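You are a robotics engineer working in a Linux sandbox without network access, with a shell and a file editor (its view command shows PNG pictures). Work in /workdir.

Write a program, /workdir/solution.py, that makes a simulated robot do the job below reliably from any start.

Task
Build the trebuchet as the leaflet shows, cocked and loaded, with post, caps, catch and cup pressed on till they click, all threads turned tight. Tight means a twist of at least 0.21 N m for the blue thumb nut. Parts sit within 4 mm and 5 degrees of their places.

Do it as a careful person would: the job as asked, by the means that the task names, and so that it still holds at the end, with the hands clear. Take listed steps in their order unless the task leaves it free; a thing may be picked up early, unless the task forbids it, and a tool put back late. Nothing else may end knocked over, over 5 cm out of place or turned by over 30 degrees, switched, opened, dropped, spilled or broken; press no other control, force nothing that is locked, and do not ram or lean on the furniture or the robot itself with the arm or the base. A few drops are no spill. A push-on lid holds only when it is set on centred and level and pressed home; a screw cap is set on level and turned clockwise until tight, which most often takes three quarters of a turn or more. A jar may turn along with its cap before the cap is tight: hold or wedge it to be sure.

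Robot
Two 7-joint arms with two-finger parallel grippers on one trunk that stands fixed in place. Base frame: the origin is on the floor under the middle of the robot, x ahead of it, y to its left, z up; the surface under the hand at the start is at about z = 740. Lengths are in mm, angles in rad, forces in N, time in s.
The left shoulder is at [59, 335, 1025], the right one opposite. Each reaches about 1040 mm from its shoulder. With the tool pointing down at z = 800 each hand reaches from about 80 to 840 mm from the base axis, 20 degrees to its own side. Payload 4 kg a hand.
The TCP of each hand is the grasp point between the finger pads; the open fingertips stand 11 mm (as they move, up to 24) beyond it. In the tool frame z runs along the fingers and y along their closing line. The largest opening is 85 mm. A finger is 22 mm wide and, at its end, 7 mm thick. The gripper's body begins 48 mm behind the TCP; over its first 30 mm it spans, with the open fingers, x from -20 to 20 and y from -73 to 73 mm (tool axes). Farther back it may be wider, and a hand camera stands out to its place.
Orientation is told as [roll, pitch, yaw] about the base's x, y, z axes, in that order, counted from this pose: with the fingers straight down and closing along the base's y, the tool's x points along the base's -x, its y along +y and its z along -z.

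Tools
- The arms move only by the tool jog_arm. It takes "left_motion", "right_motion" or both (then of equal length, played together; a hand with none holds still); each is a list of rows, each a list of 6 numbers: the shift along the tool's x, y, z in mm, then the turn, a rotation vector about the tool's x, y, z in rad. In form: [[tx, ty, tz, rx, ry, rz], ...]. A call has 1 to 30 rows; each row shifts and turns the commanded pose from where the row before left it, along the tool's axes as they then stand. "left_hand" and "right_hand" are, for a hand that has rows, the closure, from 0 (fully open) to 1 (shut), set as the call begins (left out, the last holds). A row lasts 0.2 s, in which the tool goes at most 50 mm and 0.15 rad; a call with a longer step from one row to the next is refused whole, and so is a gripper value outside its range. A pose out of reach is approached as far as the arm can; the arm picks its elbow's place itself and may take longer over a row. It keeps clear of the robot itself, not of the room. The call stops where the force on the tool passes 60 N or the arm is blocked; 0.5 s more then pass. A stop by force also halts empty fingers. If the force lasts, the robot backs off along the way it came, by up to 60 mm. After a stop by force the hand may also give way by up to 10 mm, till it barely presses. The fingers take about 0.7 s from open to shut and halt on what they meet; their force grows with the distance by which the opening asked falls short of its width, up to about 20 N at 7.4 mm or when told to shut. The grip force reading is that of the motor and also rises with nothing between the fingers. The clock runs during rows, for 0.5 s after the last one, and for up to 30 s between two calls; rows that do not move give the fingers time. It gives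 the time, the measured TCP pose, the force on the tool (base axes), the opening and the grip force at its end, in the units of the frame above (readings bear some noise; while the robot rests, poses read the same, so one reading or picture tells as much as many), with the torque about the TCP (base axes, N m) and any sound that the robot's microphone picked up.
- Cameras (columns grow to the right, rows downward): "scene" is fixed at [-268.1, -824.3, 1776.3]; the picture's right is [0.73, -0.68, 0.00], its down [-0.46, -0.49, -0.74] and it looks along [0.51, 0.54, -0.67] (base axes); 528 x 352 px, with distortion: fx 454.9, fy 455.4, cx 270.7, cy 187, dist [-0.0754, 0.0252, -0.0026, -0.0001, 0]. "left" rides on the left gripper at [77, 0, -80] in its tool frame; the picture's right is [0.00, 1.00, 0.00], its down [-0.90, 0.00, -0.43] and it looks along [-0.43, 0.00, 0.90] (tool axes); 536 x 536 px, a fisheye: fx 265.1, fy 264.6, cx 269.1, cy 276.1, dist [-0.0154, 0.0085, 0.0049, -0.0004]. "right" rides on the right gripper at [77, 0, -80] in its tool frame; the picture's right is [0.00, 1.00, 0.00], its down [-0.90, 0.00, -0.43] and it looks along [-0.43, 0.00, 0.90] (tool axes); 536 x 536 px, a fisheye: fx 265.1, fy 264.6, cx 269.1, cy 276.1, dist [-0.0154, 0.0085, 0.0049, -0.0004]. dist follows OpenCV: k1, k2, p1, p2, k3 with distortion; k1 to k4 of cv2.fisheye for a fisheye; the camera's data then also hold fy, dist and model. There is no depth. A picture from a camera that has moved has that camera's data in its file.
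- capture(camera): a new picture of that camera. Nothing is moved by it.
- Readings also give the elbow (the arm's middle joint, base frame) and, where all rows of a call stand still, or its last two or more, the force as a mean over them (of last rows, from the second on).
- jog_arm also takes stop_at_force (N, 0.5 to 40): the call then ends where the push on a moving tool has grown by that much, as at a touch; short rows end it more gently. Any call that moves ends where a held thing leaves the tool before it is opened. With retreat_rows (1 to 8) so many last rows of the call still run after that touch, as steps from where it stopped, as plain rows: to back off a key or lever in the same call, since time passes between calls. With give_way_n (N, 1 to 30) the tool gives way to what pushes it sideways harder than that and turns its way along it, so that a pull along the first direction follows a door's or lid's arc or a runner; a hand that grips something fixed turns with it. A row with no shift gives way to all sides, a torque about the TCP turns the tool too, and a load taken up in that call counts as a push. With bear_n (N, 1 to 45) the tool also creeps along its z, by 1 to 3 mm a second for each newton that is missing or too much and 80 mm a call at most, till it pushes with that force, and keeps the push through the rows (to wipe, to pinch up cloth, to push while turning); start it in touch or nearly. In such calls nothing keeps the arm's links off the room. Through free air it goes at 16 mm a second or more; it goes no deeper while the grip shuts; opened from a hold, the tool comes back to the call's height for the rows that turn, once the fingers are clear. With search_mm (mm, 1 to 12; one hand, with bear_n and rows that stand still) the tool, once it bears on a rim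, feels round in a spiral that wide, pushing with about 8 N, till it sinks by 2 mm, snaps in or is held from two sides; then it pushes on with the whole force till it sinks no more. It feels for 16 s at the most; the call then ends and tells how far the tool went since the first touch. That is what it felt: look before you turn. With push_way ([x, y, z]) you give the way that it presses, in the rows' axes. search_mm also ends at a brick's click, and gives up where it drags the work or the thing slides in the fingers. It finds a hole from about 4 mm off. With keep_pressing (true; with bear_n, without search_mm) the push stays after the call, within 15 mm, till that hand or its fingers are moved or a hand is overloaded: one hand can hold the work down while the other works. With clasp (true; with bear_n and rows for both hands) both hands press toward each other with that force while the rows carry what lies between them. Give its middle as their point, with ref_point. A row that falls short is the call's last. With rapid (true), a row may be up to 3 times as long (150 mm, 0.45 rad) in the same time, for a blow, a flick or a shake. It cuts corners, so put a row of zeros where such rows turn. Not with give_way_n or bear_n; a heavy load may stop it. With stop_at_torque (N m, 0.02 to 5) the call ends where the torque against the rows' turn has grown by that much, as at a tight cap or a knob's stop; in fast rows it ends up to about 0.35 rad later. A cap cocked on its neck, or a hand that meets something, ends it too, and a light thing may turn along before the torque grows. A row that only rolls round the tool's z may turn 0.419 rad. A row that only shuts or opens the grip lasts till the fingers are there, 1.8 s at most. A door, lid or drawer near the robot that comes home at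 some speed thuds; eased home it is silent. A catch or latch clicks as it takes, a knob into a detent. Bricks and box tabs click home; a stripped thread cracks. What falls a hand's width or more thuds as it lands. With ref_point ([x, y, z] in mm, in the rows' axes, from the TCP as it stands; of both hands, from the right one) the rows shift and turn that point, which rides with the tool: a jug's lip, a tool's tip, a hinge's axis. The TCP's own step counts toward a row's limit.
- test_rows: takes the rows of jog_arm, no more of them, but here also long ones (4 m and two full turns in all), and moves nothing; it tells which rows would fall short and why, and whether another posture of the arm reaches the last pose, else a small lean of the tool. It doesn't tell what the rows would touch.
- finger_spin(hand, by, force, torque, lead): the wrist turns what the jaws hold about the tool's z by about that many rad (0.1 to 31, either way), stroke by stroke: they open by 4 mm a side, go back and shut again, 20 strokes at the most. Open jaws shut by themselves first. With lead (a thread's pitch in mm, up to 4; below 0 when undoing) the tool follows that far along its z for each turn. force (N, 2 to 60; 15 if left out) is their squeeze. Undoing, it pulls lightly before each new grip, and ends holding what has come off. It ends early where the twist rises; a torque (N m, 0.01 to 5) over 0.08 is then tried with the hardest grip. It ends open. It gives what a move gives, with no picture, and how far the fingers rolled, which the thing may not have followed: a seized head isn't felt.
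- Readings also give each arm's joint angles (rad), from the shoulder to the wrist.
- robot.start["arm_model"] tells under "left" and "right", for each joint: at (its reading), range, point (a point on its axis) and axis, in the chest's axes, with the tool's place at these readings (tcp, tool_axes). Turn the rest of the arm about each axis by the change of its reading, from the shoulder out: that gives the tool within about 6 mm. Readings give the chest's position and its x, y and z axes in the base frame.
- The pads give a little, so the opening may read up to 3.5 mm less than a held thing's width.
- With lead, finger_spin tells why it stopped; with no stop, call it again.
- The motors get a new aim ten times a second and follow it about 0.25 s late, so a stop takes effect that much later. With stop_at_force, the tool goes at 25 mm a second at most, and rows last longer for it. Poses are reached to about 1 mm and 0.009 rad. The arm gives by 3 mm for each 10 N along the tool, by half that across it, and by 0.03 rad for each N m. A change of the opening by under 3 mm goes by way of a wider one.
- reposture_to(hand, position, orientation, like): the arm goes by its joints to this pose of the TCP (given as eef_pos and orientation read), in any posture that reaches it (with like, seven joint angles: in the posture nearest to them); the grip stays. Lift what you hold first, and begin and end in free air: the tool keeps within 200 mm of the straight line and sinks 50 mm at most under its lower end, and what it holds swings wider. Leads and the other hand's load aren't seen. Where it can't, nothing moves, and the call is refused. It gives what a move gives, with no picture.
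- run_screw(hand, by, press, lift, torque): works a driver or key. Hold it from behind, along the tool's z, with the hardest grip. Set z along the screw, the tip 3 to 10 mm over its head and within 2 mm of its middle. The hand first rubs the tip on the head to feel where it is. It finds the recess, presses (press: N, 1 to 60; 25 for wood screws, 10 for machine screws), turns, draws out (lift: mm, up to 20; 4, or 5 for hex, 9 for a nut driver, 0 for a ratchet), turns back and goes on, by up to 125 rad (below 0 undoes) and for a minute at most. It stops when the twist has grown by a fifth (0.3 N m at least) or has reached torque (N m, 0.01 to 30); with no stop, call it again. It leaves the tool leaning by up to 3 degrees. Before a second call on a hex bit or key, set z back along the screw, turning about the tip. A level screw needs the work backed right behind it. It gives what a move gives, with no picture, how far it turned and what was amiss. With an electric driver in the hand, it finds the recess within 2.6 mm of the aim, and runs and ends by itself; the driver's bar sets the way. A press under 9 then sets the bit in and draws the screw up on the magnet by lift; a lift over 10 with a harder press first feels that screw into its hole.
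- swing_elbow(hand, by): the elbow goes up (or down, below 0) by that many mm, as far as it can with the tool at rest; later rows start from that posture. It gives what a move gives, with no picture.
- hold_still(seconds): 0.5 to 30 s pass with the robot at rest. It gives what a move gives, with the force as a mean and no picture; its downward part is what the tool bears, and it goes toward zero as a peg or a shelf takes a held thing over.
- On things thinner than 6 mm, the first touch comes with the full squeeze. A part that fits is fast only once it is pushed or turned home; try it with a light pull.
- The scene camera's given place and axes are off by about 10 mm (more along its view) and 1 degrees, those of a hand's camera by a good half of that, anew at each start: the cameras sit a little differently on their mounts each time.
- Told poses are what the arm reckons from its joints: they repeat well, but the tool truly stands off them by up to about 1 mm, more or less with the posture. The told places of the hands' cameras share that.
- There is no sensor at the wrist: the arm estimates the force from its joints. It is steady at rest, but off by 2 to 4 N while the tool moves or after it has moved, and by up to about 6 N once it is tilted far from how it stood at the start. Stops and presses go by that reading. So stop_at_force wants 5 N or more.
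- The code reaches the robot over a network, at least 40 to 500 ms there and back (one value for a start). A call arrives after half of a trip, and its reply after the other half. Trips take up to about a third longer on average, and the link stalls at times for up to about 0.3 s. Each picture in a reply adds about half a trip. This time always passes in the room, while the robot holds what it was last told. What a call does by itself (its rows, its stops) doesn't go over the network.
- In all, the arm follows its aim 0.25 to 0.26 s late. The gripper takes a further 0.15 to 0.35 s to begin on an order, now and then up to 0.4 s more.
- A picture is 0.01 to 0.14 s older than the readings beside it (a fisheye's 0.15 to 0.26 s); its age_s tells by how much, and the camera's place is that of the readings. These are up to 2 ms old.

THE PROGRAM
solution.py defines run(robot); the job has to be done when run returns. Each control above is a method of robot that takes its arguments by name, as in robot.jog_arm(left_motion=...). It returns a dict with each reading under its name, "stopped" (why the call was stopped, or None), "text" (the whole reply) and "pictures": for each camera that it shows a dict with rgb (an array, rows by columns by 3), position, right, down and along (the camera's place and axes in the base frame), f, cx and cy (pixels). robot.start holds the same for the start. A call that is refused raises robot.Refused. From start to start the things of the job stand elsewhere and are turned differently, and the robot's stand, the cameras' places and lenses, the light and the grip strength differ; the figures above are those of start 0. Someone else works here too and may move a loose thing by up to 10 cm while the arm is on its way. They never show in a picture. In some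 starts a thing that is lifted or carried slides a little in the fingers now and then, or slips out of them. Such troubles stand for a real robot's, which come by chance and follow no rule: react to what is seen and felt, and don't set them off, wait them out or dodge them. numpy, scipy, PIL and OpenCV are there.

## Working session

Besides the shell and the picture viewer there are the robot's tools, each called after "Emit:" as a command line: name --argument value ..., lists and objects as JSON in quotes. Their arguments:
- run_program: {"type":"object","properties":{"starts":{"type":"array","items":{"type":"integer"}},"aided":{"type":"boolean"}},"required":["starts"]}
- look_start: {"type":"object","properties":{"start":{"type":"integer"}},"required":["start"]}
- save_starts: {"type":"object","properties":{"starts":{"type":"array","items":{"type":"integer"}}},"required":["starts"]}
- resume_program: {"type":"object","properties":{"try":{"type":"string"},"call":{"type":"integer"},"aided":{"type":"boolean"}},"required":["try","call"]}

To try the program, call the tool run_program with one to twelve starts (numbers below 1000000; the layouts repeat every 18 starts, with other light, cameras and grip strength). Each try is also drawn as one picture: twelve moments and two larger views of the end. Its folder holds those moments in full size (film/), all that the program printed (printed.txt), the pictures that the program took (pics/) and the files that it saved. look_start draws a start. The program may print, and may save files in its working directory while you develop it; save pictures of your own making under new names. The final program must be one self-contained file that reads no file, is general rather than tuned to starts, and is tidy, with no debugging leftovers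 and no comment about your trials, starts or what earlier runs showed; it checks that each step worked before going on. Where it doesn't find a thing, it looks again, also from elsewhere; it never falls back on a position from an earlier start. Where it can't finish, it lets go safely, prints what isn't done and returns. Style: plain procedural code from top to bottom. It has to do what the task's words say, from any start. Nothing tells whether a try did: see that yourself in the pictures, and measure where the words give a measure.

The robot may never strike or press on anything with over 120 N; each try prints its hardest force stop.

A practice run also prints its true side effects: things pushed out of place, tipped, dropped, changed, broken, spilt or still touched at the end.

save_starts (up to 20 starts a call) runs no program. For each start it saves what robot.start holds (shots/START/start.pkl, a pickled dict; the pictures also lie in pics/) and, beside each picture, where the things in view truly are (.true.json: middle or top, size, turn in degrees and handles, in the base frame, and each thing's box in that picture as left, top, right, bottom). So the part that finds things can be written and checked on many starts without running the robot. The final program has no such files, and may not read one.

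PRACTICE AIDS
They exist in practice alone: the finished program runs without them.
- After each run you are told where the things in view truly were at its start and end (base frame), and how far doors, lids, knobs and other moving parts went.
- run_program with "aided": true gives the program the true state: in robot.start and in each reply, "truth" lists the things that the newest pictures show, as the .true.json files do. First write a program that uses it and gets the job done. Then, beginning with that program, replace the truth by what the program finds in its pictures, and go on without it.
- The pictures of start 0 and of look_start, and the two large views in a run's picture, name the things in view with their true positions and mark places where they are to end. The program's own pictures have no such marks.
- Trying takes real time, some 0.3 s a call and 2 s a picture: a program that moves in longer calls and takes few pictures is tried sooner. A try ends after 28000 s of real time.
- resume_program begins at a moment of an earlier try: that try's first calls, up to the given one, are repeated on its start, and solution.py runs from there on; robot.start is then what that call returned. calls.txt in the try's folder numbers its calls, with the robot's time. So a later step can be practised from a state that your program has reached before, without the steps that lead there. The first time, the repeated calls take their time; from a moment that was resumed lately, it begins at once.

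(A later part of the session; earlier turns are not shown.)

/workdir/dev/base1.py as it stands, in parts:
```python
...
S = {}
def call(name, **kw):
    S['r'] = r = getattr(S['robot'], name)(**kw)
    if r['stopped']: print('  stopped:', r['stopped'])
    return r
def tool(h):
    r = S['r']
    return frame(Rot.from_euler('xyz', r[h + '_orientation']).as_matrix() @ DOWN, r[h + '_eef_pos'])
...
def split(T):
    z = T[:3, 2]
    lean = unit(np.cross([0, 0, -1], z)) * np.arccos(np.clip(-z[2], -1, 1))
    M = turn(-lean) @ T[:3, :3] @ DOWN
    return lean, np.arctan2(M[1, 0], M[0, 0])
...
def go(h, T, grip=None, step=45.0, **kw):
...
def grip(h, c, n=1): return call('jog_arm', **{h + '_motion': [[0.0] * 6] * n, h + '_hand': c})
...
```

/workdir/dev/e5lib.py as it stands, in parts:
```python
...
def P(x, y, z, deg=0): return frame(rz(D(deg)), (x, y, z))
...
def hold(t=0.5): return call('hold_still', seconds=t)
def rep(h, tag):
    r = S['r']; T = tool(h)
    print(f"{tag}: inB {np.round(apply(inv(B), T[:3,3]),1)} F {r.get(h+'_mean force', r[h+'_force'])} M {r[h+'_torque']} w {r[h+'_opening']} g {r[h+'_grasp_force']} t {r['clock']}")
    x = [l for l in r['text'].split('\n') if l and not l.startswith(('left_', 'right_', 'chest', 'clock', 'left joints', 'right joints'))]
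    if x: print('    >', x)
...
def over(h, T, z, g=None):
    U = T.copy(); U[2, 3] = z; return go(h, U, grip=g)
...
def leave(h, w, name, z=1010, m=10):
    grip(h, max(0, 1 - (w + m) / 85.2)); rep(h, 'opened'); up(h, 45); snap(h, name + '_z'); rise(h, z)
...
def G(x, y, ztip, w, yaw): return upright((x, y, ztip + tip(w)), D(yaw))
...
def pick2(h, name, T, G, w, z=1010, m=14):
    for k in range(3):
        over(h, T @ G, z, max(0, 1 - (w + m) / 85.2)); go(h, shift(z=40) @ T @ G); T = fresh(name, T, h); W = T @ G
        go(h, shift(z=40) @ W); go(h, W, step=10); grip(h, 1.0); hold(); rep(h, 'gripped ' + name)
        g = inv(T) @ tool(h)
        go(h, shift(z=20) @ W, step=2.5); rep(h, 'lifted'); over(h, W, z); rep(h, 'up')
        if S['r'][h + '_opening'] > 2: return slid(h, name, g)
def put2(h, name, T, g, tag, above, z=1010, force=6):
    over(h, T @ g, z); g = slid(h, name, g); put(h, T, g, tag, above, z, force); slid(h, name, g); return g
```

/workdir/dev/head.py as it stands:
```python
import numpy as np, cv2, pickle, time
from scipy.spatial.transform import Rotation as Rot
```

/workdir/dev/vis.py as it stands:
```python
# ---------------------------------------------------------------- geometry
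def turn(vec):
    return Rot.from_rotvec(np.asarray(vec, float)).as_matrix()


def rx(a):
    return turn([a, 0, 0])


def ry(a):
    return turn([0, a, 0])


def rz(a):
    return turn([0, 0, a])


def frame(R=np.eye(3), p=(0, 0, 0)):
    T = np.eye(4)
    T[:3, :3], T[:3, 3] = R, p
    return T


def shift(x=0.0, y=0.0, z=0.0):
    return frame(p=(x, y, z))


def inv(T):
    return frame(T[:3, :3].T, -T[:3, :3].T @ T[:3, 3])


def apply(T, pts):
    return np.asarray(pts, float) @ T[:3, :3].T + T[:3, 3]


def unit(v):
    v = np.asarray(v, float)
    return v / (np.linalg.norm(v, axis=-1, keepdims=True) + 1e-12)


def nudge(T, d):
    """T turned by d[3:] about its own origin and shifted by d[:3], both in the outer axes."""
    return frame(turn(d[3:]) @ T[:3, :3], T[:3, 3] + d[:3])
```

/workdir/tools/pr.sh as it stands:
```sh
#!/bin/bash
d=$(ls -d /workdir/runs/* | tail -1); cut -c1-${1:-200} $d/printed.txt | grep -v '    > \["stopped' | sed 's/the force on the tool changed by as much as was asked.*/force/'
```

Emit:
resume_program --try "runs/011_start0" --call 324 --aided true

```text
start 0: the program ran to its end; ended at 421 s after 55 calls; force stops 0; side effects: tb nut is still touched; picture: runs/012_start0/film.png
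truly, at the start (base frame, mm): trebuchet base middle [470.0, -33.0, 759.0], turned -89.0 degrees; ballast block middle [547.0, -248.0, 755.0], turned 70.0 degrees; ballast block middle [349.0, -327.0, 755.0], turned -5.0 degrees; tower frame middle [527.0, 295.0, 830.0], turned -103.0 degrees; tower frame middle [595.0, 280.0, 830.0], turned -103.0 degrees; cross tie middle [337.0, 399.0, 744.0], turned 8.0 degrees; cross tie middle [308.0, 237.0, 744.0], turned -74.0 degrees; throwing arm middle [602.0, -53.0, 779.0], turned -90.0 degrees; counterweight disc middle [333.0, -479.0, 744.0], turned 98.0 degrees; counterweight disc middle [370.0, -398.0, 744.0], turned -68.0 degrees; counterweight disc middle [372.0, -244.0, 744.0], turned 93.0 degrees; contest ball middle [466.0, -378.0, 766.0], turned -111.0 degrees; bearing cap middle [578.0, 421.0, 747.0], turned -17.0 degrees; bearing cap middle [315.0, 55.0, 747.0], turned -86.0 degrees; catch post middle [336.0, 329.0, 817.0], turned 159.0 degrees; arm catch middle [400.0, 260.0, 754.0], turned 10.0 degrees
truly, at the end (base frame, mm): trebuchet base middle [470.0, -32.0, 759.0], turned -89.0 degrees; ballast block middle [497.0, -294.0, 755.0], turned 68.0 degrees; ballast block middle [468.0, 114.0, 770.0], turned 91.0 degrees; tower frame middle [434.0, 17.0, 835.0], turned -89.0 degrees; tower frame middle [504.0, 18.0, 835.0], turned -89.0 degrees; cross tie middle [470.0, -34.0, 789.0], turned -179.0 degrees; cross tie middle [308.0, 237.0, 744.0], turned -74.0 degrees; throwing arm middle [470.0, -48.0, 930.0], turned -89.0 degrees; counterweight disc middle [468.0, 82.0, 933.0], turned 9.0 degrees; counterweight disc middle [469.0, 82.0, 924.0], turned -157.0 degrees; counterweight disc middle [468.0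, 81.0, 915.0], turned 4.0 degrees; contest ball middle [466.0, -378.0, 766.0], turned -111.0 degrees; bearing cap middle [504.0, 17.0, 914.0], turned 91.0 degrees; bearing cap middle [434.0, 17.0, 914.0], turned -89.0 degrees; catch post middle [472.0, -128.0, 837.0], turned 91.0 degrees; arm catch middle [472.0, -128.0, 919.0], turned -89.0 degrees
nB [ 14.   -0.2 189. ] [288.0, 94.0, 56.0] yaw -89.0 tilt 1 [898.0, 961.0]
down 9 nutbottom 214.5: inB [-115.6    0.3  240. ] F [0.2, 0.05, -1.34] M [-0.02, -0.08, -0.03] w 29.5 g 19.5 t 403.2
   truth throwing arm [470.0, -47.0, 929.0] inB [ 14.   -0.2 189. ] [288.0, 94.0, 56.0] yaw -89.0 tilt 2 [897.0, 962.0]
down 10 nutbottom 214.3: inB [-114.2    0.3  239.8] F [0.07, 1.01, 0.6] M [0.1, -0.09, 0.03] w 29.5 g 20.3 t 405.1
   truth throwing arm [470.0, -48.0, 929.0] inB [ 15.   -0.2 189. ] [288.0, 94.0, 56.0] yaw -89.0 tilt 1 [898.0, 960.0]
down 11 nutbottom 212.3: inB [-114.6    0.3  237.8] F [-0.05, 2.42, -0.34] M [-0.18, -0.01, 0.04] w 29.5 g 19.3 t 407.0
   truth throwing arm [470.0, -48.0, 929.0] inB [ 15.   -0.2 189. ] [288.0, 94.0, 56.0] yaw -89.0 tilt 1 [898.0, 961.0]
down 12 nutbottom 212.3: inB [-1.147e+02  2.000e-01  2.378e+02] F [2.29, -0.73, -0.8] M [0.22, 0.26, 0.03] w 29.5 g 19.8 t 408.9
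   truth throwing arm [470.0, -48.0, 929.0] inB [ 15.   -0.2 189. ] [288.0, 94.0, 56.0] yaw -89.0 tilt 1 [898.0, 961.0]
down 13 nutbottom 209.8: inB [-114.     1.1  235.3] F [0.52, 1.44, -0.76] M [-0.04, 0.14, -0.07] w 29.5 g 20.2 t 410.9
   truth throwing arm [470.0, -49.0, 928.0] inB [ 16.   -0.2 188. ] [288.0, 94.0, 56.0] yaw -89.0 tilt 0 [899.0, 958.0]
down 14 nutbottom 210.0: inB [-1.145e+02  1.000e-01  2.355e+02] F [0.17, -0.12, -3.59] M [0.01, 0.02, -0.04] w 29.5 g 20.0 t 412.8
   truth throwing arm [470.0, -48.0, 928.0] inB [ 15.   -0.2 188. ] [288.0, 94.0, 56.0] yaw -89.0 tilt 1 [899.0, 958.0]
down 15 nutbottom 209.5: inB [-1.146e+02  1.000e-01  2.350e+02] F [1.84, -1.55, -0.55] M [0.14, 0.14, 0.0] w 29.5 g 19.7 t 414.7
   truth throwing arm [469.0, -48.0, 928.0] inB [ 15.   -1.2 188. ] [288.0, 94.0, 56.0] yaw -90.0 tilt 0 [899.0, 958.0]
down 16 nutbottom 209.5: inB [-114.6    0.3  235. ] F [0.98, 0.97, 1.52] M [-0.11, 0.02, 0.0] w 29.5 g 20.5 t 416.6
   truth throwing arm [470.0, -48.0, 928.0] inB [ 15.   -0.2 188. ] [288.0, 94.0, 56.0] yaw -89.0 tilt 1 [899.0, 958.0]
down 17 nutbottom 207.7: inB [-115.1    0.   233.2] F [0.49, 2.42, 4.91] M [-0.08, -0.04, 0.05] w 29.5 g 19.8 t 418.7
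   truth throwing arm [470.0, -48.0, 929.0] inB [ 15.   -0.2 189. ] [288.0, 94.0, 56.0] yaw -89.0 tilt 1 [897.0, 961.0]
down 18 nutbottom 207.3: inB [-1.155e+02  2.000e-01  2.328e+02] F [0.71, 3.7, 4.21] M [-0.28, -0.15, -0.05] w 29.5 g 20.0 t 420.7
   truth throwing arm [470.0, -48.0, 930.0] inB [ 15.   -0.2 190. ] [288.0, 94.0, 56.0] yaw -89.0 tilt 2 [897.0, 963.0]
```

```bash
cd /workdir && tools/pr.sh 170 | sed 's/ t [0-9.]*$//; s/\[288.0, 94.0, 56.0\]//' | cut -c1-150
```

```text
down 2 nutbottom 221.3: inB [-114.3    0.7  246.8] F [0.62, -0.59, -0.41] M [0.21, -0.01, -0.02] w 29.5 g 19.3
   truth throwing arm [470.0, -47.0, 929.0] inB [ 14.   -0.2 189. ]  yaw -89.0 tilt 1 [898.0, 961.0]
down 3 nutbottom 221.3: inB [-114.3    0.7  246.8] F [0.61, -1.68, -0.66] M [0.24, -0.1, -0.02] w 29.5 g 19.7
   truth throwing arm [470.0, -47.0, 929.0] inB [ 14.   -0.2 189. ]  yaw -89.0 tilt 1 [898.0, 961.0]
down 4 nutbottom 220.2: inB [-115.     0.   245.7] F [-0.04, -0.08, -1.95] M [0.02, -0.12, 0.0] w 29.5 g 20.1
   truth throwing arm [470.0, -47.0, 929.0] inB [ 14.   -0.2 189. ]  yaw -89.0 tilt 1 [898.0, 961.0]
down 5 nutbottom 218.4: inB [-114.5    0.7  243.9] F [1.23, -0.52, 0.48] M [-0.03, -0.06, 0.03] w 29.5 g 19.5
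   truth throwing arm [470.0, -47.0, 929.0] inB [ 14.   -0.2 189. ]  yaw -89.0 tilt 1 [898.0, 961.0]
down 6 nutbottom 218.3: inB [-114.     0.3  243.8] F [0.32, 0.22, -0.89] M [-0.29, -0.09, -0.08] w 29.5 g 20.3
   truth throwing arm [470.0, -47.0, 929.0] inB [ 14.   -0.2 189. ]  yaw -89.0 tilt 1 [898.0, 961.0]
down 7 nutbottom 217.0: inB [-1.147e+02 -2.000e-01  2.425e+02] F [0.92, 0.08, 0.11] M [-0.21, 0.16, -0.06] w 29.5 g 19.7
   truth throwing arm [470.0, -47.0, 929.0] inB [ 14.   -0.2 189. ]  yaw -89.0 tilt 1 [898.0, 961.0]
down 8 nutbottom 216.0: inB [-114.     0.3  241.5] F [1.16, 1.3, 0.82] M [-0.19, 0.12, -0.12] w 29.5 g 20.2
   truth throwing arm [470.0, -47.0, 929.0] inB [ 14.   -0.2 189. ]  yaw -89.0 tilt 1 [898.0, 961.0]
down 9 nutbottom 214.5: inB [-115.6    0.3  240. ] F [0.2, 0.05, -1.34] M [-0.02, -0.08, -0.03] w 29.5 g 19.5
   truth throwing arm [470.0, -47.0, 929.0] inB [ 14.   -0.2 189. ]  yaw -89.0 tilt 2 [897.0, 962.0]
down 10 nutbottom 214.3: inB [-114.2    0.3  239.8] F [0.07, 1.01, 0.6] M [0.1, -0.09, 0.03] w 29.5 g 20.3
   truth throwing arm [470.0, -48.0, 929.0] inB [ 15.   -0.2 189. ]  yaw -89.0 tilt 1 [898.0, 960.0]
down 11 nutbottom 212.3: inB [-114.6    0.3  237.8] F [-0.05, 2.42, -0.34] M [-0.18, -0.01, 0.04] w 29.5 g 19.3
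   truth throwing arm [470.0, -48.0, 929.0] inB [ 15.   -0.2 189. ]  yaw -89.0 tilt 1 [898.0, 961.0]
down 12 nutbottom 212.3: inB [-1.147e+02  2.000e-01  2.378e+02] F [2.29, -0.73, -0.8] M [0.22, 0.26, 0.03] w 29.5 g 19.8
   truth throwing arm [470.0, -48.0, 929.0] inB [ 15.   -0.2 189. ]  yaw -89.0 tilt 1 [898.0, 961.0]
down 13 nutbottom 209.8: inB [-114.     1.1  235.3] F [0.52, 1.44, -0.76] M [-0.04, 0.14, -0.07] w 29.5 g 20.2
   truth throwing arm [470.0, -49.0, 928.0] inB [ 16.   -0.2 188. ]  yaw -89.0 tilt 0 [899.0, 958.0]
down 14 nutbottom 210.0: inB [-1.145e+02  1.000e-01  2.355e+02] F [0.17, -0.12, -3.59] M [0.01, 0.02, -0.04] w 29.5 g 20.0
   truth throwing arm [470.0, -48.0, 928.0] inB [ 15.   -0.2 188. ]  yaw -89.0 tilt 1 [899.0, 958.0]
down 15 nutbottom 209.5: inB [-1.146e+02  1.000e-01  2.350e+02] F [1.84, -1.55, -0.55] M [0.14, 0.14, 0.0] w 29.5 g 19.7
   truth throwing arm [469.0, -48.0, 928.0] inB [ 15.   -1.2 188. ]  yaw -90.0 tilt 0 [899.0, 958.0]
down 16 nutbottom 209.5: inB [-114.6    0.3  235. ] F [0.98, 0.97, 1.52] M [-0.11, 0.02, 0.0] w 29.5 g 20.5
   truth throwing arm [470.0, -48.0, 928.0] inB [ 15.   -0.2 188. ]  yaw -89.0 tilt 1 [899.0, 958.0]
down 17 nutbottom 207.7: inB [-115.1    0.   233.2] F [0.49, 2.42, 4.91] M [-0.08, -0.04, 0.05] w 29.5 g 19.8
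   truth throwing arm [470.0, -48.0, 929.0] inB [ 15.   -0.2 189. ]  yaw -89.0 tilt 1 [897.0, 961.0]
down 18 nutbottom 207.3: inB [-1.155e+02  2.000e-01  2.328e+02] F [0.71, 3.7, 4.21] M [-0.28, -0.15, -0.05] w 29.5 g 20.0
   truth throwing arm [470.0, -48.0, 930.0] inB [ 15.   -0.2 190. ]  yaw -89.0 tilt 2 [897.0, 963.0]
```

```bash
cd /workdir && cat >> dev/e5lib.py <<'EOF'
def allt(tag=''):
    seen = {}
    for cam in ('scene', 'right', 'left'):
        for t in S['robot'].capture(camera=cam)['truth']:
            c = apply(inv(B), t['centre'])
            if abs(c[0]) < 175 and abs(c[1]) < 66 and c[2] > 60: seen[t['name'].split()[-1], round(c[1] / 35), round(c[2] / 4)] = f"{t['name'].split()[-1]} {np.round(c).astype(int)} {[int(v - 740) for v in t['foot_top_z']]} t{t['tilt']}"
    print('   ', tag, '; '.join(seen[k] for k in sorted(seen)))
def heard():
    for l in S['r']['text'].split('\n'):
        if 'heard' in l: print('   ', l)
EOF
cat > dev/e7.py <<'EOF'
def run(robot):
    S['robot'] = robot; S['r'] = robot.start
    h = 'right'
    T = tool(h); allt('before')
    go(h, shift(z=-14) @ T, step=2); rep(h, 'down'); allt()
    for k in range(4):
        r = call('finger_spin', hand=h, by=6.3, lead=1.25, torque=0.3); rep(h, 'spin'); allt()
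EOF
cat dev/head.py dev/vis.py dev/base1.py dev/e5lib.py dev/e7.py > solution.py
```

```text
(no output)
```

Emit:
resume_program --try "runs/011_start0" --call 324 --aided true

```text
start 0: the program ran to its end; ended at 420 s after 23 calls; force stops 0; side effects: tb arm is still touched; picture: runs/013_start0/film.png
truly, at the start (base frame, mm): trebuchet base middle [470.0, -33.0, 759.0], turned -89.0 degrees; ballast block middle [547.0, -248.0, 755.0], turned 70.0 degrees; ballast block middle [349.0, -327.0, 755.0], turned -5.0 degrees; tower frame middle [527.0, 295.0, 830.0], turned -103.0 degrees; tower frame middle [595.0, 280.0, 830.0], turned -103.0 degrees; cross tie middle [337.0, 399.0, 744.0], turned 8.0 degrees; cross tie middle [308.0, 237.0, 744.0], turned -74.0 degrees; throwing arm middle [602.0, -53.0, 779.0], turned -90.0 degrees; counterweight disc middle [333.0, -479.0, 744.0], turned 98.0 degrees; counterweight disc middle [370.0, -398.0, 744.0], turned -68.0 degrees; counterweight disc middle [372.0, -244.0, 744.0], turned 93.0 degrees; contest ball middle [466.0, -378.0, 766.0], turned -111.0 degrees; bearing cap middle [578.0, 421.0, 747.0], turned -17.0 degrees; bearing cap middle [315.0, 55.0, 747.0], turned -86.0 degrees; catch post middle [336.0, 329.0, 817.0], turned 159.0 degrees; arm catch middle [400.0, 260.0, 754.0], turned 10.0 degrees
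truly, at the end (base frame, mm): trebuchet base middle [470.0, -35.0, 759.0], turned -89.0 degrees; ballast block middle [497.0, -294.0, 755.0], turned 68.0 degrees; ballast block middle [468.0, 112.0, 770.0], turned 91.0 degrees; tower frame middle [439.0, 17.0, 848.0], turned -89.0 degrees; tower frame middle [507.0, 16.0, 835.0], turned -89.0 degrees; cross tie middle [471.0, -36.0, 799.0], turned -180.0 degrees; cross tie middle [308.0, 237.0, 744.0], turned -74.0 degrees; throwing arm middle [492.0, 68.0, 959.0], turned 61.0 degrees; counterweight disc middle [463.0, 76.0, 764.0], turned -9.0 degrees; counterweight disc middle [476.0, 34.0, 759.0], turned 135.0 degrees; counterweight disc middle [476.0, 30.0, 768.0], turned -5.0 degrees; contest ball middle [466.0, -378.0, 766.0], turned -111.0 degrees; bearing cap middle [510.0, 16.0, 914.0], turned 91.0 degrees; catch post middle [471.0, -130.0, 834.0], turned 91.0 degrees; arm catch middle [642.0, 95.0, 757.0], turned 92.0 degrees; blue thumb nut middle [483.0, 87.0, 782.0], turned 136.0 degrees
    before arm [ 14   0 189] [158, 221] t1; cap [-50 -35 174] [166, 181] t0; cap [-51  35 174] [166, 181] t0; catch [ 95   0 178] [163, 192] t0; disc [-115    1  176] [171, 181] t1; disc [-115    1  185] [180, 190] t1; disc [-115    1  194] [189, 199] t1; frame [-50 -35  95] [15, 175] t0; frame [-51  35  95] [15, 175] t0; post [95  0 96] [18, 173] t0
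down: inB [-114.1    0.3  234.1] F [0.7, 1.0, -1.3] M [-0.24, 0.04, 0.0] w 29.5 g 20.5 t 390.2
    > ['heard: pop']
     arm [-62   0 233] [89, 377] t90; cap [-38 -35 177] [169, 186] t4; cap [-39  35 177] [169, 186] t4; catch [-49   0 316] [304, 328] t90; disc [-51   0 102] [81, 124] t90; frame [-43 -35  99] [15, 182] t4; frame [-44  35  98] [15, 182] t4; post [97  0 94] [16, 171] t0
  stopped: the grip shut on nothing
spin: inB [-113.8   -5.9  235.4] F [-1.45, 0.31, 0.29] M [0.02, -0.08, -0.09] w 0.0 g 16.4 t 412.2
    > ['heard: thud', 'fingers rolled: 2.269', 'strokes: 2', 'stopped: the grip shut on nothing']
     arm [-101   25  219] [72, 366] t118; cap [-54 -25 186] [177, 195] t5; cap [-48  42 174] [166, 182] t3; frame [-51 -30 108] [25, 190] t5; frame [-49  38  95] [15, 175] t3; post [97  0 94] [16, 171] t0
  stopped: the jaws are shut, and hold nothing
spin: inB [-113.9   -6.8  235.4] F [-0.53, -1.0, 0.05] M [0.15, -0.04, -0.03] w 0.0 g 16.8 t 414.7
    > ['fingers rolled: 0.0', 'strokes: 0', 'stopped: the jaws are shut, and hold nothing']
     arm [-101   24  219] [72, 366] t118; cap [-49  41 174] [166, 182] t2; frame [-50 -30 108] [25, 190] t4; frame [-49  38  95] [15, 175] t2; post [97  0 94] [16, 171] t0
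  stopped: the jaws are shut, and hold nothing
spin: inB [-113.6   -7.5  235.3] F [-0.01, -0.6, -0.06] M [0.1, -0.01, -0.07] w 0.0 g 16.9 t 416.9
    > ['fingers rolled: 0.0', 'strokes: 0', 'stopped: the jaws are shut, and hold nothing']
     arm [-101   23  219] [72, 366] t118; cap [-49  41 174] [166, 182] t2; frame [-50 -30 108] [26, 190] t4; frame [-49  38  95] [15, 175] t2; post [97  0 94] [16, 171] t0
  stopped: the jaws are shut, and hold nothing
spin: inB [-113.7   -7.5  235.3] F [-0.39, -0.78, 0.65] M [0.07, -0.01, -0.07] w 0.0 g 16.0 t 419.3
    > ['fingers rolled: 0.0', 'strokes: 0', 'stopped: the jaws are shut, and hold nothing']
     arm [-101   23  219] [72, 366] t118; cap [-49  41 174] [166, 182] t2; frame [-50 -30 108] [26, 190] t4; frame [-49  38  95] [15, 175] t2; post [97  0 94] [16, 171] t0
```

```bash
cd /workdir && tools/pr.sh 500 
```

```text
    before arm [ 14   0 189] [158, 221] t1; cap [-50 -35 174] [166, 181] t0; cap [-51  35 174] [166, 181] t0; catch [ 95   0 178] [163, 192] t0; disc [-115    1  176] [171, 181] t1; disc [-115    1  185] [180, 190] t1; disc [-115    1  194] [189, 199] t1; frame [-50 -35  95] [15, 175] t0; frame [-51  35  95] [15, 175] t0; post [95  0 96] [18, 173] t0
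down: inB [-114.1    0.3  234.1] F [0.7, 1.0, -1.3] M [-0.24, 0.04, 0.0] w 29.5 g 20.5 t 390.2
    > ['heard: pop']
     arm [-62   0 233] [89, 377] t90; cap [-38 -35 177] [169, 186] t4; cap [-39  35 177] [169, 186] t4; catch [-49   0 316] [304, 328] t90; disc [-51   0 102] [81, 124] t90; frame [-43 -35  99] [15, 182] t4; frame [-44  35  98] [15, 182] t4; post [97  0 94] [16, 171] t0
  stopped: the grip shut on nothing
spin: inB [-113.8   -5.9  235.4] F [-1.45, 0.31, 0.29] M [0.02, -0.08, -0.09] w 0.0 g 16.4 t 412.2
    > ['heard: thud', 'fingers rolled: 2.269', 'strokes: 2', 'stopped: the grip shut on nothing']
     arm [-101   25  219] [72, 366] t118; cap [-54 -25 186] [177, 195] t5; cap [-48  42 174] [166, 182] t3; frame [-51 -30 108] [25, 190] t5; frame [-49  38  95] [15, 175] t3; post [97  0 94] [16, 171] t0
  stopped: the jaws are shut, and hold nothing
spin: inB [-113.9   -6.8  235.4] F [-0.53, -1.0, 0.05] M [0.15, -0.04, -0.03] w 0.0 g 16.8 t 414.7
    > ['fingers rolled: 0.0', 'strokes: 0', 'stopped: the jaws are shut, and hold nothing']
     arm [-101   24  219] [72, 366] t118; cap [-49  41 174] [166, 182] t2; frame [-50 -30 108] [25, 190] t4; frame [-49  38  95] [15, 175] t2; post [97  0 94] [16, 171] t0
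  stopped: the jaws are shut, and hold nothing
spin: inB [-113.6   -7.5  235.3] F [-0.01, -0.6, -0.06] M [0.1, -0.01, -0.07] w 0.0 g 16.9 t 416.9
    > ['fingers rolled: 0.0', 'strokes: 0', 'stopped: the jaws are shut, and hold nothing']
     arm [-101   23  219] [72, 366] t118; cap [-49  41 174] [166, 182] t2; frame [-50 -30 108] [26, 190] t4; frame [-49  38  95] [15, 175] t2; post [97  0 94] [16, 171] t0
  stopped: the jaws are shut, and hold nothing
spin: inB [-113.7   -7.5  235.3] F [-0.39, -0.78, 0.65] M [0.07, -0.01, -0.07] w 0.0 g 16.0 t 419.3
    > ['fingers rolled: 0.0', 'strokes: 0', 'stopped: the jaws are shut, and hold nothing']
     arm [-101   23  219] [72, 366] t118; cap [-49  41 174] [166, 182] t2; frame [-50 -30 108] [26, 190] t4; frame [-49  38  95] [15, 175] t2; post [97  0 94] [16, 171] t0
```

```bash
cd /workdir && ls runs/011_start0/pics | tail -5; ls runs/011_start0 | tr '\n' ' '; sed -n '222,326p' runs/011_start0/calls.txt | awk '{printf "%s:%s:%s ", $1,$2,substr($4,1,3)}'
```

```text
365_right.png
368_right.json
368_right.png
370_right.json
370_right.png
calls.txt cap0_a.pkl cap0_z.pkl cap1_a.pkl cap1_z.pkl catch_a.pkl catch_z.pkl disc0_a.pkl disc0_z.pkl disc1_a.pkl disc1_z.pkl disc2_a.pkl disc2_z.pkl film film.png nut_a.pkl pics printed.txt solution.py 222:261.1:jog 223:262.6:jog 224:263.8:jog 225:264.8:hol 226:267.1:jog 227:268.8:jog 228:268.9:cap 229:272.5:jog 230:272.5:cap 231:273.5:jog 232:274.5:hol 233:274.6:cap 234:276.2:jog 235:277.3:jog 236:278.0:jog 237:278.9:jog 238:279.9:jog 239:281.0:jog 240:281.1:cap 241:283.3:jog 242:284.1:jog 243:284.1:cap 244:285.3:jog 245:285.3:cap 246:288.7:jog 247:291.1:jog 248:292.7:jog 249:292.7:cap 250:293.6:jog 251:295.2:jog 252:296.9:jog 253:297.9:hol 254:300.9:jog 255:302.6:jog 256:302.7:cap 257:305.7:jog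 258:305.8:cap 259:306.5:jog 260:307.6:hol 261:307.6:cap 262:310.4:jog 263:310.5:cap 264:311.9:jog 265:312.6:jog 266:312.7:cap 267:313.5:jog 268:316.7:jog 269:318.4:jog 270:318.5:cap 271:319.3:jog 272:321.0:jog 273:322.6:jog 274:323.7:hol 275:325.8:jog 276:327.6:jog 277:327.6:cap 278:330.8:jog 279:330.8:cap 280:331.6:jog 281:332.7:hol 282:332.7:cap 283:335.1:jog 284:335.1:cap 285:336.4:jog 286:337.1:jog 287:337.1:cap 288:338.1:jog 289:341.7:jog 290:343.4:jog 291:343.4:cap 292:344.2:jog 293:345.9:jog 294:347.8:jog 295:348.8:hol 296:351.1:jog 297:352.9:jog 298:353.0:cap 299:357.3:jog 300:357.4:cap 301:358.9:jog 302:359.9:hol 303:360.0:cap 304:362.0:jog 305:362.0:cap 306:363.2:jog 307:364.0:jog 308:364.0:cap 309:364.8:jog 310:367.9:jog 311:369.5:jog 312:369.6:cap 313:370.3:jog 314:371.8:jog 315:373.2:jog 316:374.2:hol 317:376.4:jog 318:378.1:jog 319:378.2:cap 320:381.3:jog 321:381.3:cap 322:382.3:jog 323:383.4:hol 324:383.4:cap 325:385.0:jog 326:385.0:cap 
```

```bash
cd /workdir && cat > dev/e7.py <<'EOF'
def steps(h, W, zs, tag):
    for z in zs:
        go(h, shift(z=z) @ W, step=3); heard(); r = S['r']
        print(f"  {tag} cmd {z} at {tool(h)[2,3]-W[2,3]:.1f} Fz {r[h+'_force'][2]}")
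def run(robot):
    S['robot'] = robot; S['r'] = robot.start
    h = 'left'; allt('before')
    for y in (35, -35):
        W = B @ G(-50, y, 181, 0, 180); over(h, W, 990, 1.0); go(h, shift(z=6) @ W); steps(h, W, (2, 0, -2, -4, -6, -8, -10), 'cap'); over(h, W, 990); allt()
    W = B @ G(95, 0, 175, 8, 90); over(h, W, 990, 1 - 10 / 85.2); go(h, shift(z=6) @ W); steps(h, W, (2, 0, -3, -6, -9, -12), 'catch'); allt()
    go(h, shift(z=1.5) @ W); grip(h, 1.0)
    for z in (3, 4.5, 6, 7.5, 9, 11, 13, 16):
        steps(h, W, [z], 'pull'); hold(); print(S['r']['left_mean force']); heard()
        print([(t['name'], t['foot_top_z'][0] - 740) for t in robot.capture(camera='left')['truth'] if 'catch' in t['name']])
EOF
cat dev/head.py dev/vis.py dev/base1.py dev/e5lib.py dev/e7.py > solution.py
```

```text
(no output)
```

Emit:
resume_program --try "runs/011_start0" --call 245 --aided true

```text
start 0: the program ran to its end; ended at 337 s after 66 calls; force stops 0; side effects: tb catch is still touched; tb keeper0 does not stay where it was left; tb tower0 does not stay where it was left; tb tower1 does not stay where it was left; tb keeper1 does not stay where it was left; tb post does not stay where it was left; picture: runs/014_start0/film.png
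truly, at the start (base frame, mm): trebuchet base middle [470.0, -33.0, 759.0], turned -89.0 degrees; ballast block middle [547.0, -248.0, 755.0], turned 70.0 degrees; ballast block middle [349.0, -327.0, 755.0], turned -5.0 degrees; tower frame middle [527.0, 295.0, 830.0], turned -103.0 degrees; tower frame middle [595.0, 280.0, 830.0], turned -103.0 degrees; cross tie middle [337.0, 399.0, 744.0], turned 8.0 degrees; cross tie middle [308.0, 237.0, 744.0], turned -74.0 degrees; throwing arm middle [602.0, -53.0, 779.0], turned -90.0 degrees; counterweight disc middle [333.0, -479.0, 744.0], turned 98.0 degrees; counterweight disc middle [370.0, -398.0, 744.0], turned -68.0 degrees; counterweight disc middle [372.0, -244.0, 744.0], turned 93.0 degrees; contest ball middle [466.0, -378.0, 766.0], turned -111.0 degrees; bearing cap middle [578.0, 421.0, 747.0], turned -17.0 degrees; bearing cap middle [315.0, 55.0, 747.0], turned -86.0 degrees; catch post middle [336.0, 329.0, 817.0], turned 159.0 degrees; arm catch middle [400.0, 260.0, 754.0], turned 10.0 degrees
truly, at the end (base frame, mm): trebuchet base middle [470.0, -32.0, 759.0], turned -89.0 degrees; ballast block middle [497.0, -294.0, 755.0], turned 68.0 degrees; ballast block middle [468.0, 114.0, 770.0], turned 91.0 degrees; tower frame middle [434.0, 16.0, 842.0], turned -89.0 degrees; tower frame middle [504.0, 17.0, 842.0], turned -89.0 degrees; cross tie middle [470.0, -34.0, 796.0], turned -179.0 degrees; cross tie middle [308.0, 237.0, 744.0], turned -74.0 degrees; throwing arm middle [471.0, -48.0, 941.0], turned -89.0 degrees; counterweight disc middle [333.0, -479.0, 744.0], turned 98.0 degrees; counterweight disc middle [370.0, -398.0, 744.0], turned -68.0 degrees; counterweight disc middle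 [372.0, -244.0, 744.0], turned 93.0 degrees; contest ball middle [466.0, -378.0, 766.0], turned -111.0 degrees; bearing cap middle [505.0, 17.0, 919.0], turned 91.0 degrees; bearing cap middle [435.0, 16.0, 919.0], turned -89.0 degrees; catch post middle [471.0, -128.0, 848.0], turned 91.0 degrees; arm catch middle [472.0, -128.0, 930.0], turned -89.0 degrees
    before arm [ 15  -1 188] [159, 216] t0; cap [-50 -35 174] [166, 181] t0; cap [-51  35 174] [166, 181] t0; catch [ 95   0 174] [160, 189] t0; frame [-50 -35  95] [15, 175] t0; frame [-51  35  95] [15, 175] t0; post [95  0 92] [15, 170] t0
  cap cmd 2 at 2.3 Fz -2.4
  cap cmd 0 at -0.1 Fz -0.8
    heard: snap
  cap cmd -2 at -1.1 Fz 2.1
  cap cmd -4 at -1.0 Fz 5.7
  cap cmd -6 at -1.1 Fz 12.0
  cap cmd -8 at -1.3 Fz 22.0
  cap cmd -10 at -1.5 Fz 36.4
     arm [ 15  -1 188] [159, 216] t0; cap [-51 -36 174] [166, 181] t0; cap [-51  33 173] [165, 180] t1; catch [ 95   0 174] [160, 189] t0; frame [-50 -35  95] [15, 175] t0; frame [-51  34  95] [15, 175] t1; post [95  0 92] [15, 170] t0
  cap cmd 2 at 2.8 Fz -1.1
  cap cmd 0 at -0.0 Fz -0.8
    heard: snap
  cap cmd -2 at -1.3 Fz 0.4
  cap cmd -4 at -1.1 Fz 4.7
  cap cmd -6 at -1.2 Fz 10.6
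  cap cmd -8 at -1.3 Fz 23.4
  cap cmd -10 at -1.6 Fz 38.1
     arm [ 15   0 188] [159, 216] t0; cap [-50 -35 173] [165, 180] t0; cap [-51  35 173] [165, 180] t0; catch [ 95   0 174] [160, 189] t0; frame [-50 -35  95] [15, 175] t0; frame [-51  35  95] [15, 175] t0; post [95  0 92] [15, 170] t0
  catch cmd 2 at 2.2 Fz -1.4
  catch cmd 0 at 0.1 Fz -0.6
  catch cmd -3 at 0.2 Fz 2.5
  catch cmd -6 at -0.3 Fz 13.2
  catch cmd -9 at -0.4 Fz 24.7
  catch cmd -12 at -0.5 Fz 39.7
     arm [ 15   0 188] [159, 216] t0; cap [-50 -35 173] [165, 180] t0; cap [-51  35 173] [165, 180] t0; catch [ 96   1 174] [159, 189] t0; frame [-50 -35  95] [15, 175] t0; frame [-51  35  95] [15, 175] t0; post [95  1 92] [15, 170] t1
  pull cmd 3 at -0.3 Fz 31.0
[1.42, 1.08, 30.99]
[('catch post', 15.0), ('arm catch', 160.0)]
  pull cmd 4.5 at -0.3 Fz 24.8
[2.07, 1.21, 24.77]
[('catch post', 15.0), ('arm catch', 160.0)]
  pull cmd 6 at -0.2 Fz 17.1
[1.69, 1.63, 17.08]
[('catch post', 15.0), ('arm catch', 160.0)]
  pull cmd 7.5 at -0.4 Fz 5.8
[1.43, 1.45, 6.25]
[('catch post', 15.0), ('arm catch', 160.0)]
  pull cmd 9 at 2.6 Fz -3.6
[0.29, 0.5, -3.76]
[('catch post', 18.0), ('arm catch', 163.0)]
  pull cmd 11 at 10.8 Fz -3.9
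[0.54, 2.02, -4.97]
[('catch post', 26.0), ('arm catch', 171.0)]
  pull cmd 13 at 12.4 Fz -3.9
[-1.13, 3.74, -4.63]
[('catch post', 28.0), ('arm catch', 172.0)]
  pull cmd 16 at 15.6 Fz -4.5
[-1.23, 2.87, -4.34]
[('catch post', 31.0), ('arm catch', 176.0)]
```

```bash
cd /workdir && tools/pr.sh 500 | head -32
```

```text
    before arm [ 15  -1 188] [159, 216] t0; cap [-50 -35 174] [166, 181] t0; cap [-51  35 174] [166, 181] t0; catch [ 95   0 174] [160, 189] t0; frame [-50 -35  95] [15, 175] t0; frame [-51  35  95] [15, 175] t0; post [95  0 92] [15, 170] t0
  cap cmd 2 at 2.3 Fz -2.4
  cap cmd 0 at -0.1 Fz -0.8
    heard: snap
  cap cmd -2 at -1.1 Fz 2.1
  cap cmd -4 at -1.0 Fz 5.7
  cap cmd -6 at -1.1 Fz 12.0
  cap cmd -8 at -1.3 Fz 22.0
  cap cmd -10 at -1.5 Fz 36.4
     arm [ 15  -1 188] [159, 216] t0; cap [-51 -36 174] [166, 181] t0; cap [-51  33 173] [165, 180] t1; catch [ 95   0 174] [160, 189] t0; frame [-50 -35  95] [15, 175] t0; frame [-51  34  95] [15, 175] t1; post [95  0 92] [15, 170] t0
  cap cmd 2 at 2.8 Fz -1.1
  cap cmd 0 at -0.0 Fz -0.8
    heard: snap
  cap cmd -2 at -1.3 Fz 0.4
  cap cmd -4 at -1.1 Fz 4.7
  cap cmd -6 at -1.2 Fz 10.6
  cap cmd -8 at -1.3 Fz 23.4
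  cap cmd -10 at -1.6 Fz 38.1
     arm [ 15   0 188] [159, 216] t0; cap [-50 -35 173] [165, 180] t0; cap [-51  35 173] [165, 180] t0; catch [ 95   0 174] [160, 189] t0; frame [-50 -35  95] [15, 175] t0; frame [-51  35  95] [15, 175] t0; post [95  0 92] [15, 170] t0
  catch cmd 2 at 2.2 Fz -1.4
  catch cmd 0 at 0.1 Fz -0.6
  catch cmd -3 at 0.2 Fz 2.5
  catch cmd -6 at -0.3 Fz 13.2
  catch cmd -9 at -0.4 Fz 24.7
  catch cmd -12 at -0.5 Fz 39.7
     arm [ 15   0 188] [159, 216] t0; cap [-50 -35 173] [165, 180] t0; cap [-51  35 173] [165, 180] t0; catch [ 96   1 174] [159, 189] t0; frame [-50 -35  95] [15, 175] t0; frame [-51  35  95] [15, 175] t0; post [95  1 92] [15, 170] t1
  pull cmd 3 at -0.3 Fz 31.0
[1.42, 1.08, 30.99]
[('catch post', 15.0), ('arm catch', 160.0)]
  pull cmd 4.5 at -0.3 Fz 24.8
[2.07, 1.21, 24.77]
[('catch post', 15.0), ('arm catch', 160.0)]
```

```bash
cd /workdir && python3 - <<'EOF'
s=open('dev/base1.py').read()
s=s.replace("    if r['stopped']: print('  stopped:', r['stopped'])\n","    if r['stopped']: print('  stopped:', r['stopped'])\n    if r.get('heard'): print('  HEARD', r['heard'], r['clock'])\n")
open('dev/base1.py','w').write(s)
EOF
sed -n '70,100p' runs/010_start0/calls.txt | awk '{printf "%s:%s:%s ", $1,$2,substr($4,1,3)}'
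cat >> dev/e5lib.py <<'EOF'
def dz(h, d, n=1, **kw):
    r = call('jog_arm', **{h + '_motion': [[0, 0, -d / n, 0, 0, 0]] * n}, **kw)
    print(f"  dz {d}: z {r[h + '_eef_pos'][2] - 740:.1f} F {r[h + '_force']}"); return r
EOF
cat > dev/e7.py <<'EOF'
def run(robot):
    S['robot'] = robot; S['r'] = robot.start
    h = 'left'; rep(h, 'start')
    dz(h, -20, 4)
    for k in range(7): dz(h, -2)
    print(list(S['r'].keys()))
    for k in range(9): dz(h, 2); print([(t['foot_top_z'][0] - 740) for t in robot.capture(camera='left')['truth'] if 'post' in t['name']])
    for k in range(9): dz(h, -2)
EOF
cat dev/head.py dev/vis.py dev/base1.py dev/e5lib.py dev/e7.py > solution.py
```

```text
70:85.4:cap 71:86.3:jog 72:88.6:jog 73:89.6:jog 74:89.6:cap 75:90.4:jog 76:91.7:jog 77:92.9:jog 78:93.9:hol 79:96.3:jog 80:97.2:jog 81:97.3:cap 82:99.2:jog 83:101.8:jog 84:103.7:jog 85:103.7:cap 86:104.5:jog 87:105.3:jog 88:106.3:hol 89:106.4:cap 90:108.4:jog 91:108.4:cap 92:110.0:jog 93:110.8:jog 94:110.8:cap 95:112.6:jog 96:116.9:jog 97:118.4:jog 98:118.5:cap 99:119.3:jog 100:120.8:jog 
```

Emit:
resume_program --try "runs/010_start0" --call 89 --aided true

```text
start 0: the program ran to its end; ended at 128 s after 35 calls; force stops 0; side effects: tb post is still touched; picture: runs/015_start0/film.png
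truly, at the start (base frame, mm): trebuchet base middle [470.0, -33.0, 759.0], turned -89.0 degrees; ballast block middle [547.0, -248.0, 755.0], turned 70.0 degrees; ballast block middle [349.0, -327.0, 755.0], turned -5.0 degrees; tower frame middle [527.0, 295.0, 830.0], turned -103.0 degrees; tower frame middle [595.0, 280.0, 830.0], turned -103.0 degrees; cross tie middle [337.0, 399.0, 744.0], turned 8.0 degrees; cross tie middle [308.0, 237.0, 744.0], turned -74.0 degrees; throwing arm middle [602.0, -53.0, 779.0], turned -90.0 degrees; counterweight disc middle [333.0, -479.0, 744.0], turned 98.0 degrees; counterweight disc middle [370.0, -398.0, 744.0], turned -68.0 degrees; counterweight disc middle [372.0, -244.0, 744.0], turned 93.0 degrees; contest ball middle [466.0, -378.0, 766.0], turned -111.0 degrees; bearing cap middle [578.0, 421.0, 747.0], turned -17.0 degrees; bearing cap middle [315.0, 55.0, 747.0], turned -86.0 degrees; catch post middle [336.0, 329.0, 817.0], turned 159.0 degrees; arm catch middle [400.0, 260.0, 754.0], turned 10.0 degrees
truly, at the end (base frame, mm): trebuchet base middle [470.0, -36.0, 759.0], turned -89.0 degrees; ballast block middle [497.0, -294.0, 755.0], turned 68.0 degrees; ballast block middle [468.0, 110.0, 770.0], turned 91.0 degrees; tower frame middle [434.0, 13.0, 835.0], turned -89.0 degrees; tower frame middle [504.0, 14.0, 835.0], turned -89.0 degrees; cross tie middle [337.0, 399.0, 744.0], turned 8.0 degrees; cross tie middle [308.0, 237.0, 744.0], turned -74.0 degrees; throwing arm middle [602.0, -53.0, 779.0], turned -90.0 degrees; counterweight disc middle [333.0, -479.0, 744.0], turned 98.0 degrees; counterweight disc middle [370.0, -398.0, 744.0], turned -68.0 degrees; counterweight disc middle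 [372.0, -244.0, 744.0], turned 93.0 degrees; contest ball middle [466.0, -378.0, 766.0], turned -111.0 degrees; bearing cap middle [578.0, 421.0, 747.0], turned -17.0 degrees; bearing cap middle [315.0, 55.0, 747.0], turned -86.0 degrees; catch post middle [471.0, -131.0, 832.0], turned 91.0 degrees; arm catch middle [400.0, 260.0, 754.0], turned 10.0 degrees
start: inB [ 94.7  -0.2 180.3] F [-0.1, 0.5, -0.7] M [-0.21, -0.11, 0.05] w 15.5 g 19.9 t 106.4
    > ['taken']
  dz -20: z 160.5 F [0.1, -1.9, -0.1]
  dz -2: z 158.2 F [-0.9, -1.6, -0.7]
  dz -2: z 157.2 F [-1.0, -1.8, -1.1]
  dz -2: z 154.2 F [-1.3, -2.9, -0.7]
  dz -2: z 152.6 F [-1.4, -0.3, -1.9]
  dz -2: z 152.1 F [-1.8, -0.1, 0.9]
  dz -2: z 152.1 F [-1.8, 0.6, 2.5]
  HEARD snap 113.2
  dz -2: z 151.0 F [-1.7, 1.8, 5.0]
['stopped', 'text', 'clock', 'left_eef_pos', 'left_orientation', 'left_force', 'left_torque', 'left_opening', 'left_grasp_force', 'left_joint angles', 'left_elbow', 'right_eef_pos', 'right_orientation', 'right_force', 'right_torque', 'right_opening', 'right_grasp_force', 'right_joint angles', 'right_elbow', "left joints allow a turn about the tool's z of", 'chest position', 'chest axes', 'heard', 'truth', 'pictures']
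  dz 2: z 151.0 F [-1.4, 1.0, 3.5]
[15.0]
  dz 2: z 151.0 F [-1.1, 0.3, 1.0]
[15.0]
  dz 2: z 151.0 F [-0.6, -0.5, -2.9]
[15.0]
  dz 2: z 152.2 F [-1.4, 1.0, -6.0]
[16.0]
  dz 2: z 154.7 F [-0.1, 3.0, -7.1]
[19.0]
  dz 2: z 157.5 F [1.2, 3.2, -7.2]
[21.0]
  dz 2: z 158.1 F [1.0, 2.6, -8.4]
[22.0]
  dz 2: z 161.0 F [-1.3, 1.9, -7.9]
[25.0]
  dz 2: z 162.0 F [-0.6, 1.2, -8.6]
[26.0]
  dz -2: z 161.3 F [0.7, -1.3, -6.3]
  dz -2: z 159.5 F [0.6, -3.2, -5.6]
  dz -2: z 158.3 F [1.8, -3.3, -4.8]
  dz -2: z 157.4 F [1.1, -4.4, -3.8]
  dz -2: z 155.6 F [0.5, -4.8, -4.0]
  dz -2: z 154.2 F [1.3, -5.5, -3.3]
  dz -2: z 152.5 F [1.0, -5.5, -1.3]
  dz -2: z 151.2 F [1.5, -5.2, -0.4]
  dz -2: z 151.1 F [0.3, -5.0, 0.9]
```

```bash
cd /workdir && tools/pr.sh 500 | head -8
```

```text
start: inB [ 94.7  -0.2 180.3] F [-0.1, 0.5, -0.7] M [-0.21, -0.11, 0.05] w 15.5 g 19.9 t 106.4
    > ['taken']
  dz -20: z 160.5 F [0.1, -1.9, -0.1]
  dz -2: z 158.2 F [-0.9, -1.6, -0.7]
  dz -2: z 157.2 F [-1.0, -1.8, -1.1]
  dz -2: z 154.2 F [-1.3, -2.9, -0.7]
  dz -2: z 152.6 F [-1.4, -0.3, -1.9]
  dz -2: z 152.1 F [-1.8, -0.1, 0.9]
```

```bash
cd /workdir && cat > dev/e7.py <<'EOF'
def rep(h, tag): print(tag, S['r']['clock'])
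def run(robot):
    S['robot'] = robot; S['r'] = robot.start
    h = 'left'
    W = B @ G(95, 0, 15 + 112 - .5, 16, 90)
    go(h, shift(z=-4) @ W, step=5, stop_at_force=12); rep(h, 'touch')
    leave(h, 16, 'post')
    g = pick2(h, 'throwing arm', P(602.56, -53.43, 752.5, -90.1), G(-20, 0, -3, 16, 180), 16, z=990); put2(h, 'throwing arm', B @ P(15, 0, 160), g, 'beam', 22, z=990); leave(h, 16, 'beam')
    g = pick2(h, 'arm catch', P(400.63, 259.43, 740, 10.1), G(0, 0, 15.5, 6, 90), 6, z=990)
    W = B @ P(95, 0, 159, 0) @ g; over(h, W, 990); go(h, shift(z=20) @ W); go(h, shift(z=6) @ W, step=3)
    for k in range(6): dz(h, -2)
    for k in range(8): dz(h, 2); print([(t['foot_top_z'][0] - 740) for t in robot.capture(camera='left')['truth'] if 'catch' in t['name']])
EOF
cat dev/head.py dev/vis.py dev/base1.py dev/e5lib.py dev/e7.py > solution.py
```

```text
(no output)
```

Emit:
resume_program --try "runs/010_start0" --call 89 --aided true

```text
start 0: the program ran to its end; ended at 166 s after 62 calls; force stops 0; side effects: tb catch is still touched; picture: runs/016_start0/film.png
truly, at the start (base frame, mm): trebuchet base middle [470.0, -33.0, 759.0], turned -89.0 degrees; ballast block middle [547.0, -248.0, 755.0], turned 70.0 degrees; ballast block middle [349.0, -327.0, 755.0], turned -5.0 degrees; tower frame middle [527.0, 295.0, 830.0], turned -103.0 degrees; tower frame middle [595.0, 280.0, 830.0], turned -103.0 degrees; cross tie middle [337.0, 399.0, 744.0], turned 8.0 degrees; cross tie middle [308.0, 237.0, 744.0], turned -74.0 degrees; throwing arm middle [602.0, -53.0, 779.0], turned -90.0 degrees; counterweight disc middle [333.0, -479.0, 744.0], turned 98.0 degrees; counterweight disc middle [370.0, -398.0, 744.0], turned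 -68.0 degrees; counterweight disc middle [372.0, -244.0, 744.0], turned 93.0 degrees; contest ball middle [466.0, -378.0, 766.0], turned -111.0 degrees; bearing cap middle [578.0, 421.0, 747.0], turned -17.0 degrees; bearing cap middle [315.0, 55.0, 747.0], turned -86.0 degrees; catch post middle [336.0, 329.0, 817.0], turned 159.0 degrees; arm catch middle [400.0, 260.0, 754.0], turned 10.0 degrees
truly, at the end (base frame, mm): trebuchet base middle [470.0, -37.0, 764.0], turned -89.0 degrees; ballast block middle [497.0, -294.0, 755.0], turned 68.0 degrees; ballast block middle [468.0, 111.0, 770.0], turned 91.0 degrees; tower frame middle [434.0, 15.0, 838.0], turned -89.0 degrees; tower frame middle [504.0, 16.0, 838.0], turned -89.0 degrees; cross tie middle [337.0, 399.0, 744.0], turned 8.0 degrees; cross tie middle [308.0, 237.0, 744.0], turned -74.0 degrees; throwing arm middle [471.0, -47.0, 933.0], turned -89.0 degrees; counterweight disc middle [333.0, -479.0, 744.0], turned 98.0 degrees; counterweight disc middle [370.0, -398.0, 744.0], turned -68.0 degrees; counterweight disc middle [372.0, -244.0, 744.0], turned 93.0 degrees; contest ball middle [466.0, -378.0, 766.0], turned -111.0 degrees; bearing cap middle [578.0, 421.0, 747.0], turned -17.0 degrees; bearing cap middle [315.0, 55.0, 747.0], turned -86.0 degrees; catch post middle [472.0, -130.0, 840.0], turned 91.0 degrees; arm catch middle [472.0, -127.0, 922.0], turned -89.0 degrees
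  HEARD snap 108.4
touch 108.4
opened 109.9
gripped throwing arm 122.4
lifted 124.6
up 126.1
   truth throwing arm [601.0, -52.0, 994.0] inB [ 20.7 130.8 254. ] [288.0, 94.0, 56.0] yaw -90.0 tilt 1 [965.0, 1023.0]
   slid [-0.2  0.6 -0.4]
   truth throwing arm [471.0, -47.0, 995.0] inB [ 14.    0.8 255. ] [288.0, 94.0, 56.0] yaw -89.0 tilt 0 [966.0, 1024.0]
   slid [ 0.2  0.5 -0.1]
beam above, goal [ -5.    0.  182.7] 130.3
touch 132.1
   truth throwing arm [471.0, -48.0, 928.0] inB [ 15.    0.8 188. ] [288.0, 94.0, 56.0] yaw -89.0 tilt 0 [899.0, 956.0]
   slid [0.2 0.4 0.5]
opened 133.8
gripped arm catch 145.2
lifted 147.5
up 149.1
   truth arm catch [401.0, 259.0, 965.0] inB [-292.9  -65.2  225. ] [23.0, 38.0, 29.0] yaw 10.0 tilt 1 [950.0, 980.0]
   slid [-0.4 -0.3  0.8]
  dz -2: z 203.4 F [1.3, 0.6, -2.1]
  dz -2: z 201.2 F [2.1, 0.7, -0.9]
  dz -2: z 200.7 F [1.6, 0.0, 2.3]
  HEARD snap 158.0
  dz -2: z 199.7 F [0.9, -0.1, 2.5]
  dz -2: z 199.7 F [0.5, -0.2, 5.8]
  dz -2: z 199.7 F [-0.1, 0.5, 8.9]
  dz 2: z 199.7 F [0.6, 0.0, 6.1]
[15.0, 160.0]
  dz 2: z 199.7 F [0.8, -0.6, 3.2]
[15.0, 160.0]
  dz 2: z 199.7 F [0.9, -0.8, -0.2]
[15.0, 160.0]
  dz 2: z 199.7 F [1.2, -0.8, -4.0]
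[15.0, 160.0]
  dz 2: z 200.9 F [0.5, 1.6, -6.8]
[16.0, 161.0]
  dz 2: z 202.4 F [0.0, 3.2, -8.4]
[18.0, 163.0]
  dz 2: z 204.8 F [0.3, 2.9, -8.1]
[20.0, 165.0]
  dz 2: z 207.0 F [1.2, 3.3, -8.7]
[22.0, 167.0]
```

```bash
cd /workdir && tools/pr.sh 100 | grep -v 'truth\|slid' | head -24
```

```text
  HEARD snap 108.4
touch 108.4
opened 109.9
gripped throwing arm 122.4
lifted 124.6
up 126.1
beam above, goal [ -5.    0.  182.7] 130.3
touch 132.1
opened 133.8
gripped arm catch 145.2
lifted 147.5
up 149.1
  dz -2: z 203.4 F [1.3, 0.6, -2.1]
  dz -2: z 201.2 F [2.1, 0.7, -0.9]
  dz -2: z 200.7 F [1.6, 0.0, 2.3]
  HEARD snap 158.0
  dz -2: z 199.7 F [0.9, -0.1, 2.5]
  dz -2: z 199.7 F [0.5, -0.2, 5.8]
  dz -2: z 199.7 F [-0.1, 0.5, 8.9]
  dz 2: z 199.7 F [0.6, 0.0, 6.1]
[15.0, 160.0]
  dz 2: z 199.7 F [0.8, -0.6, 3.2]
[15.0, 160.0]
  dz 2: z 199.7 F [0.9, -0.8, -0.2]
```

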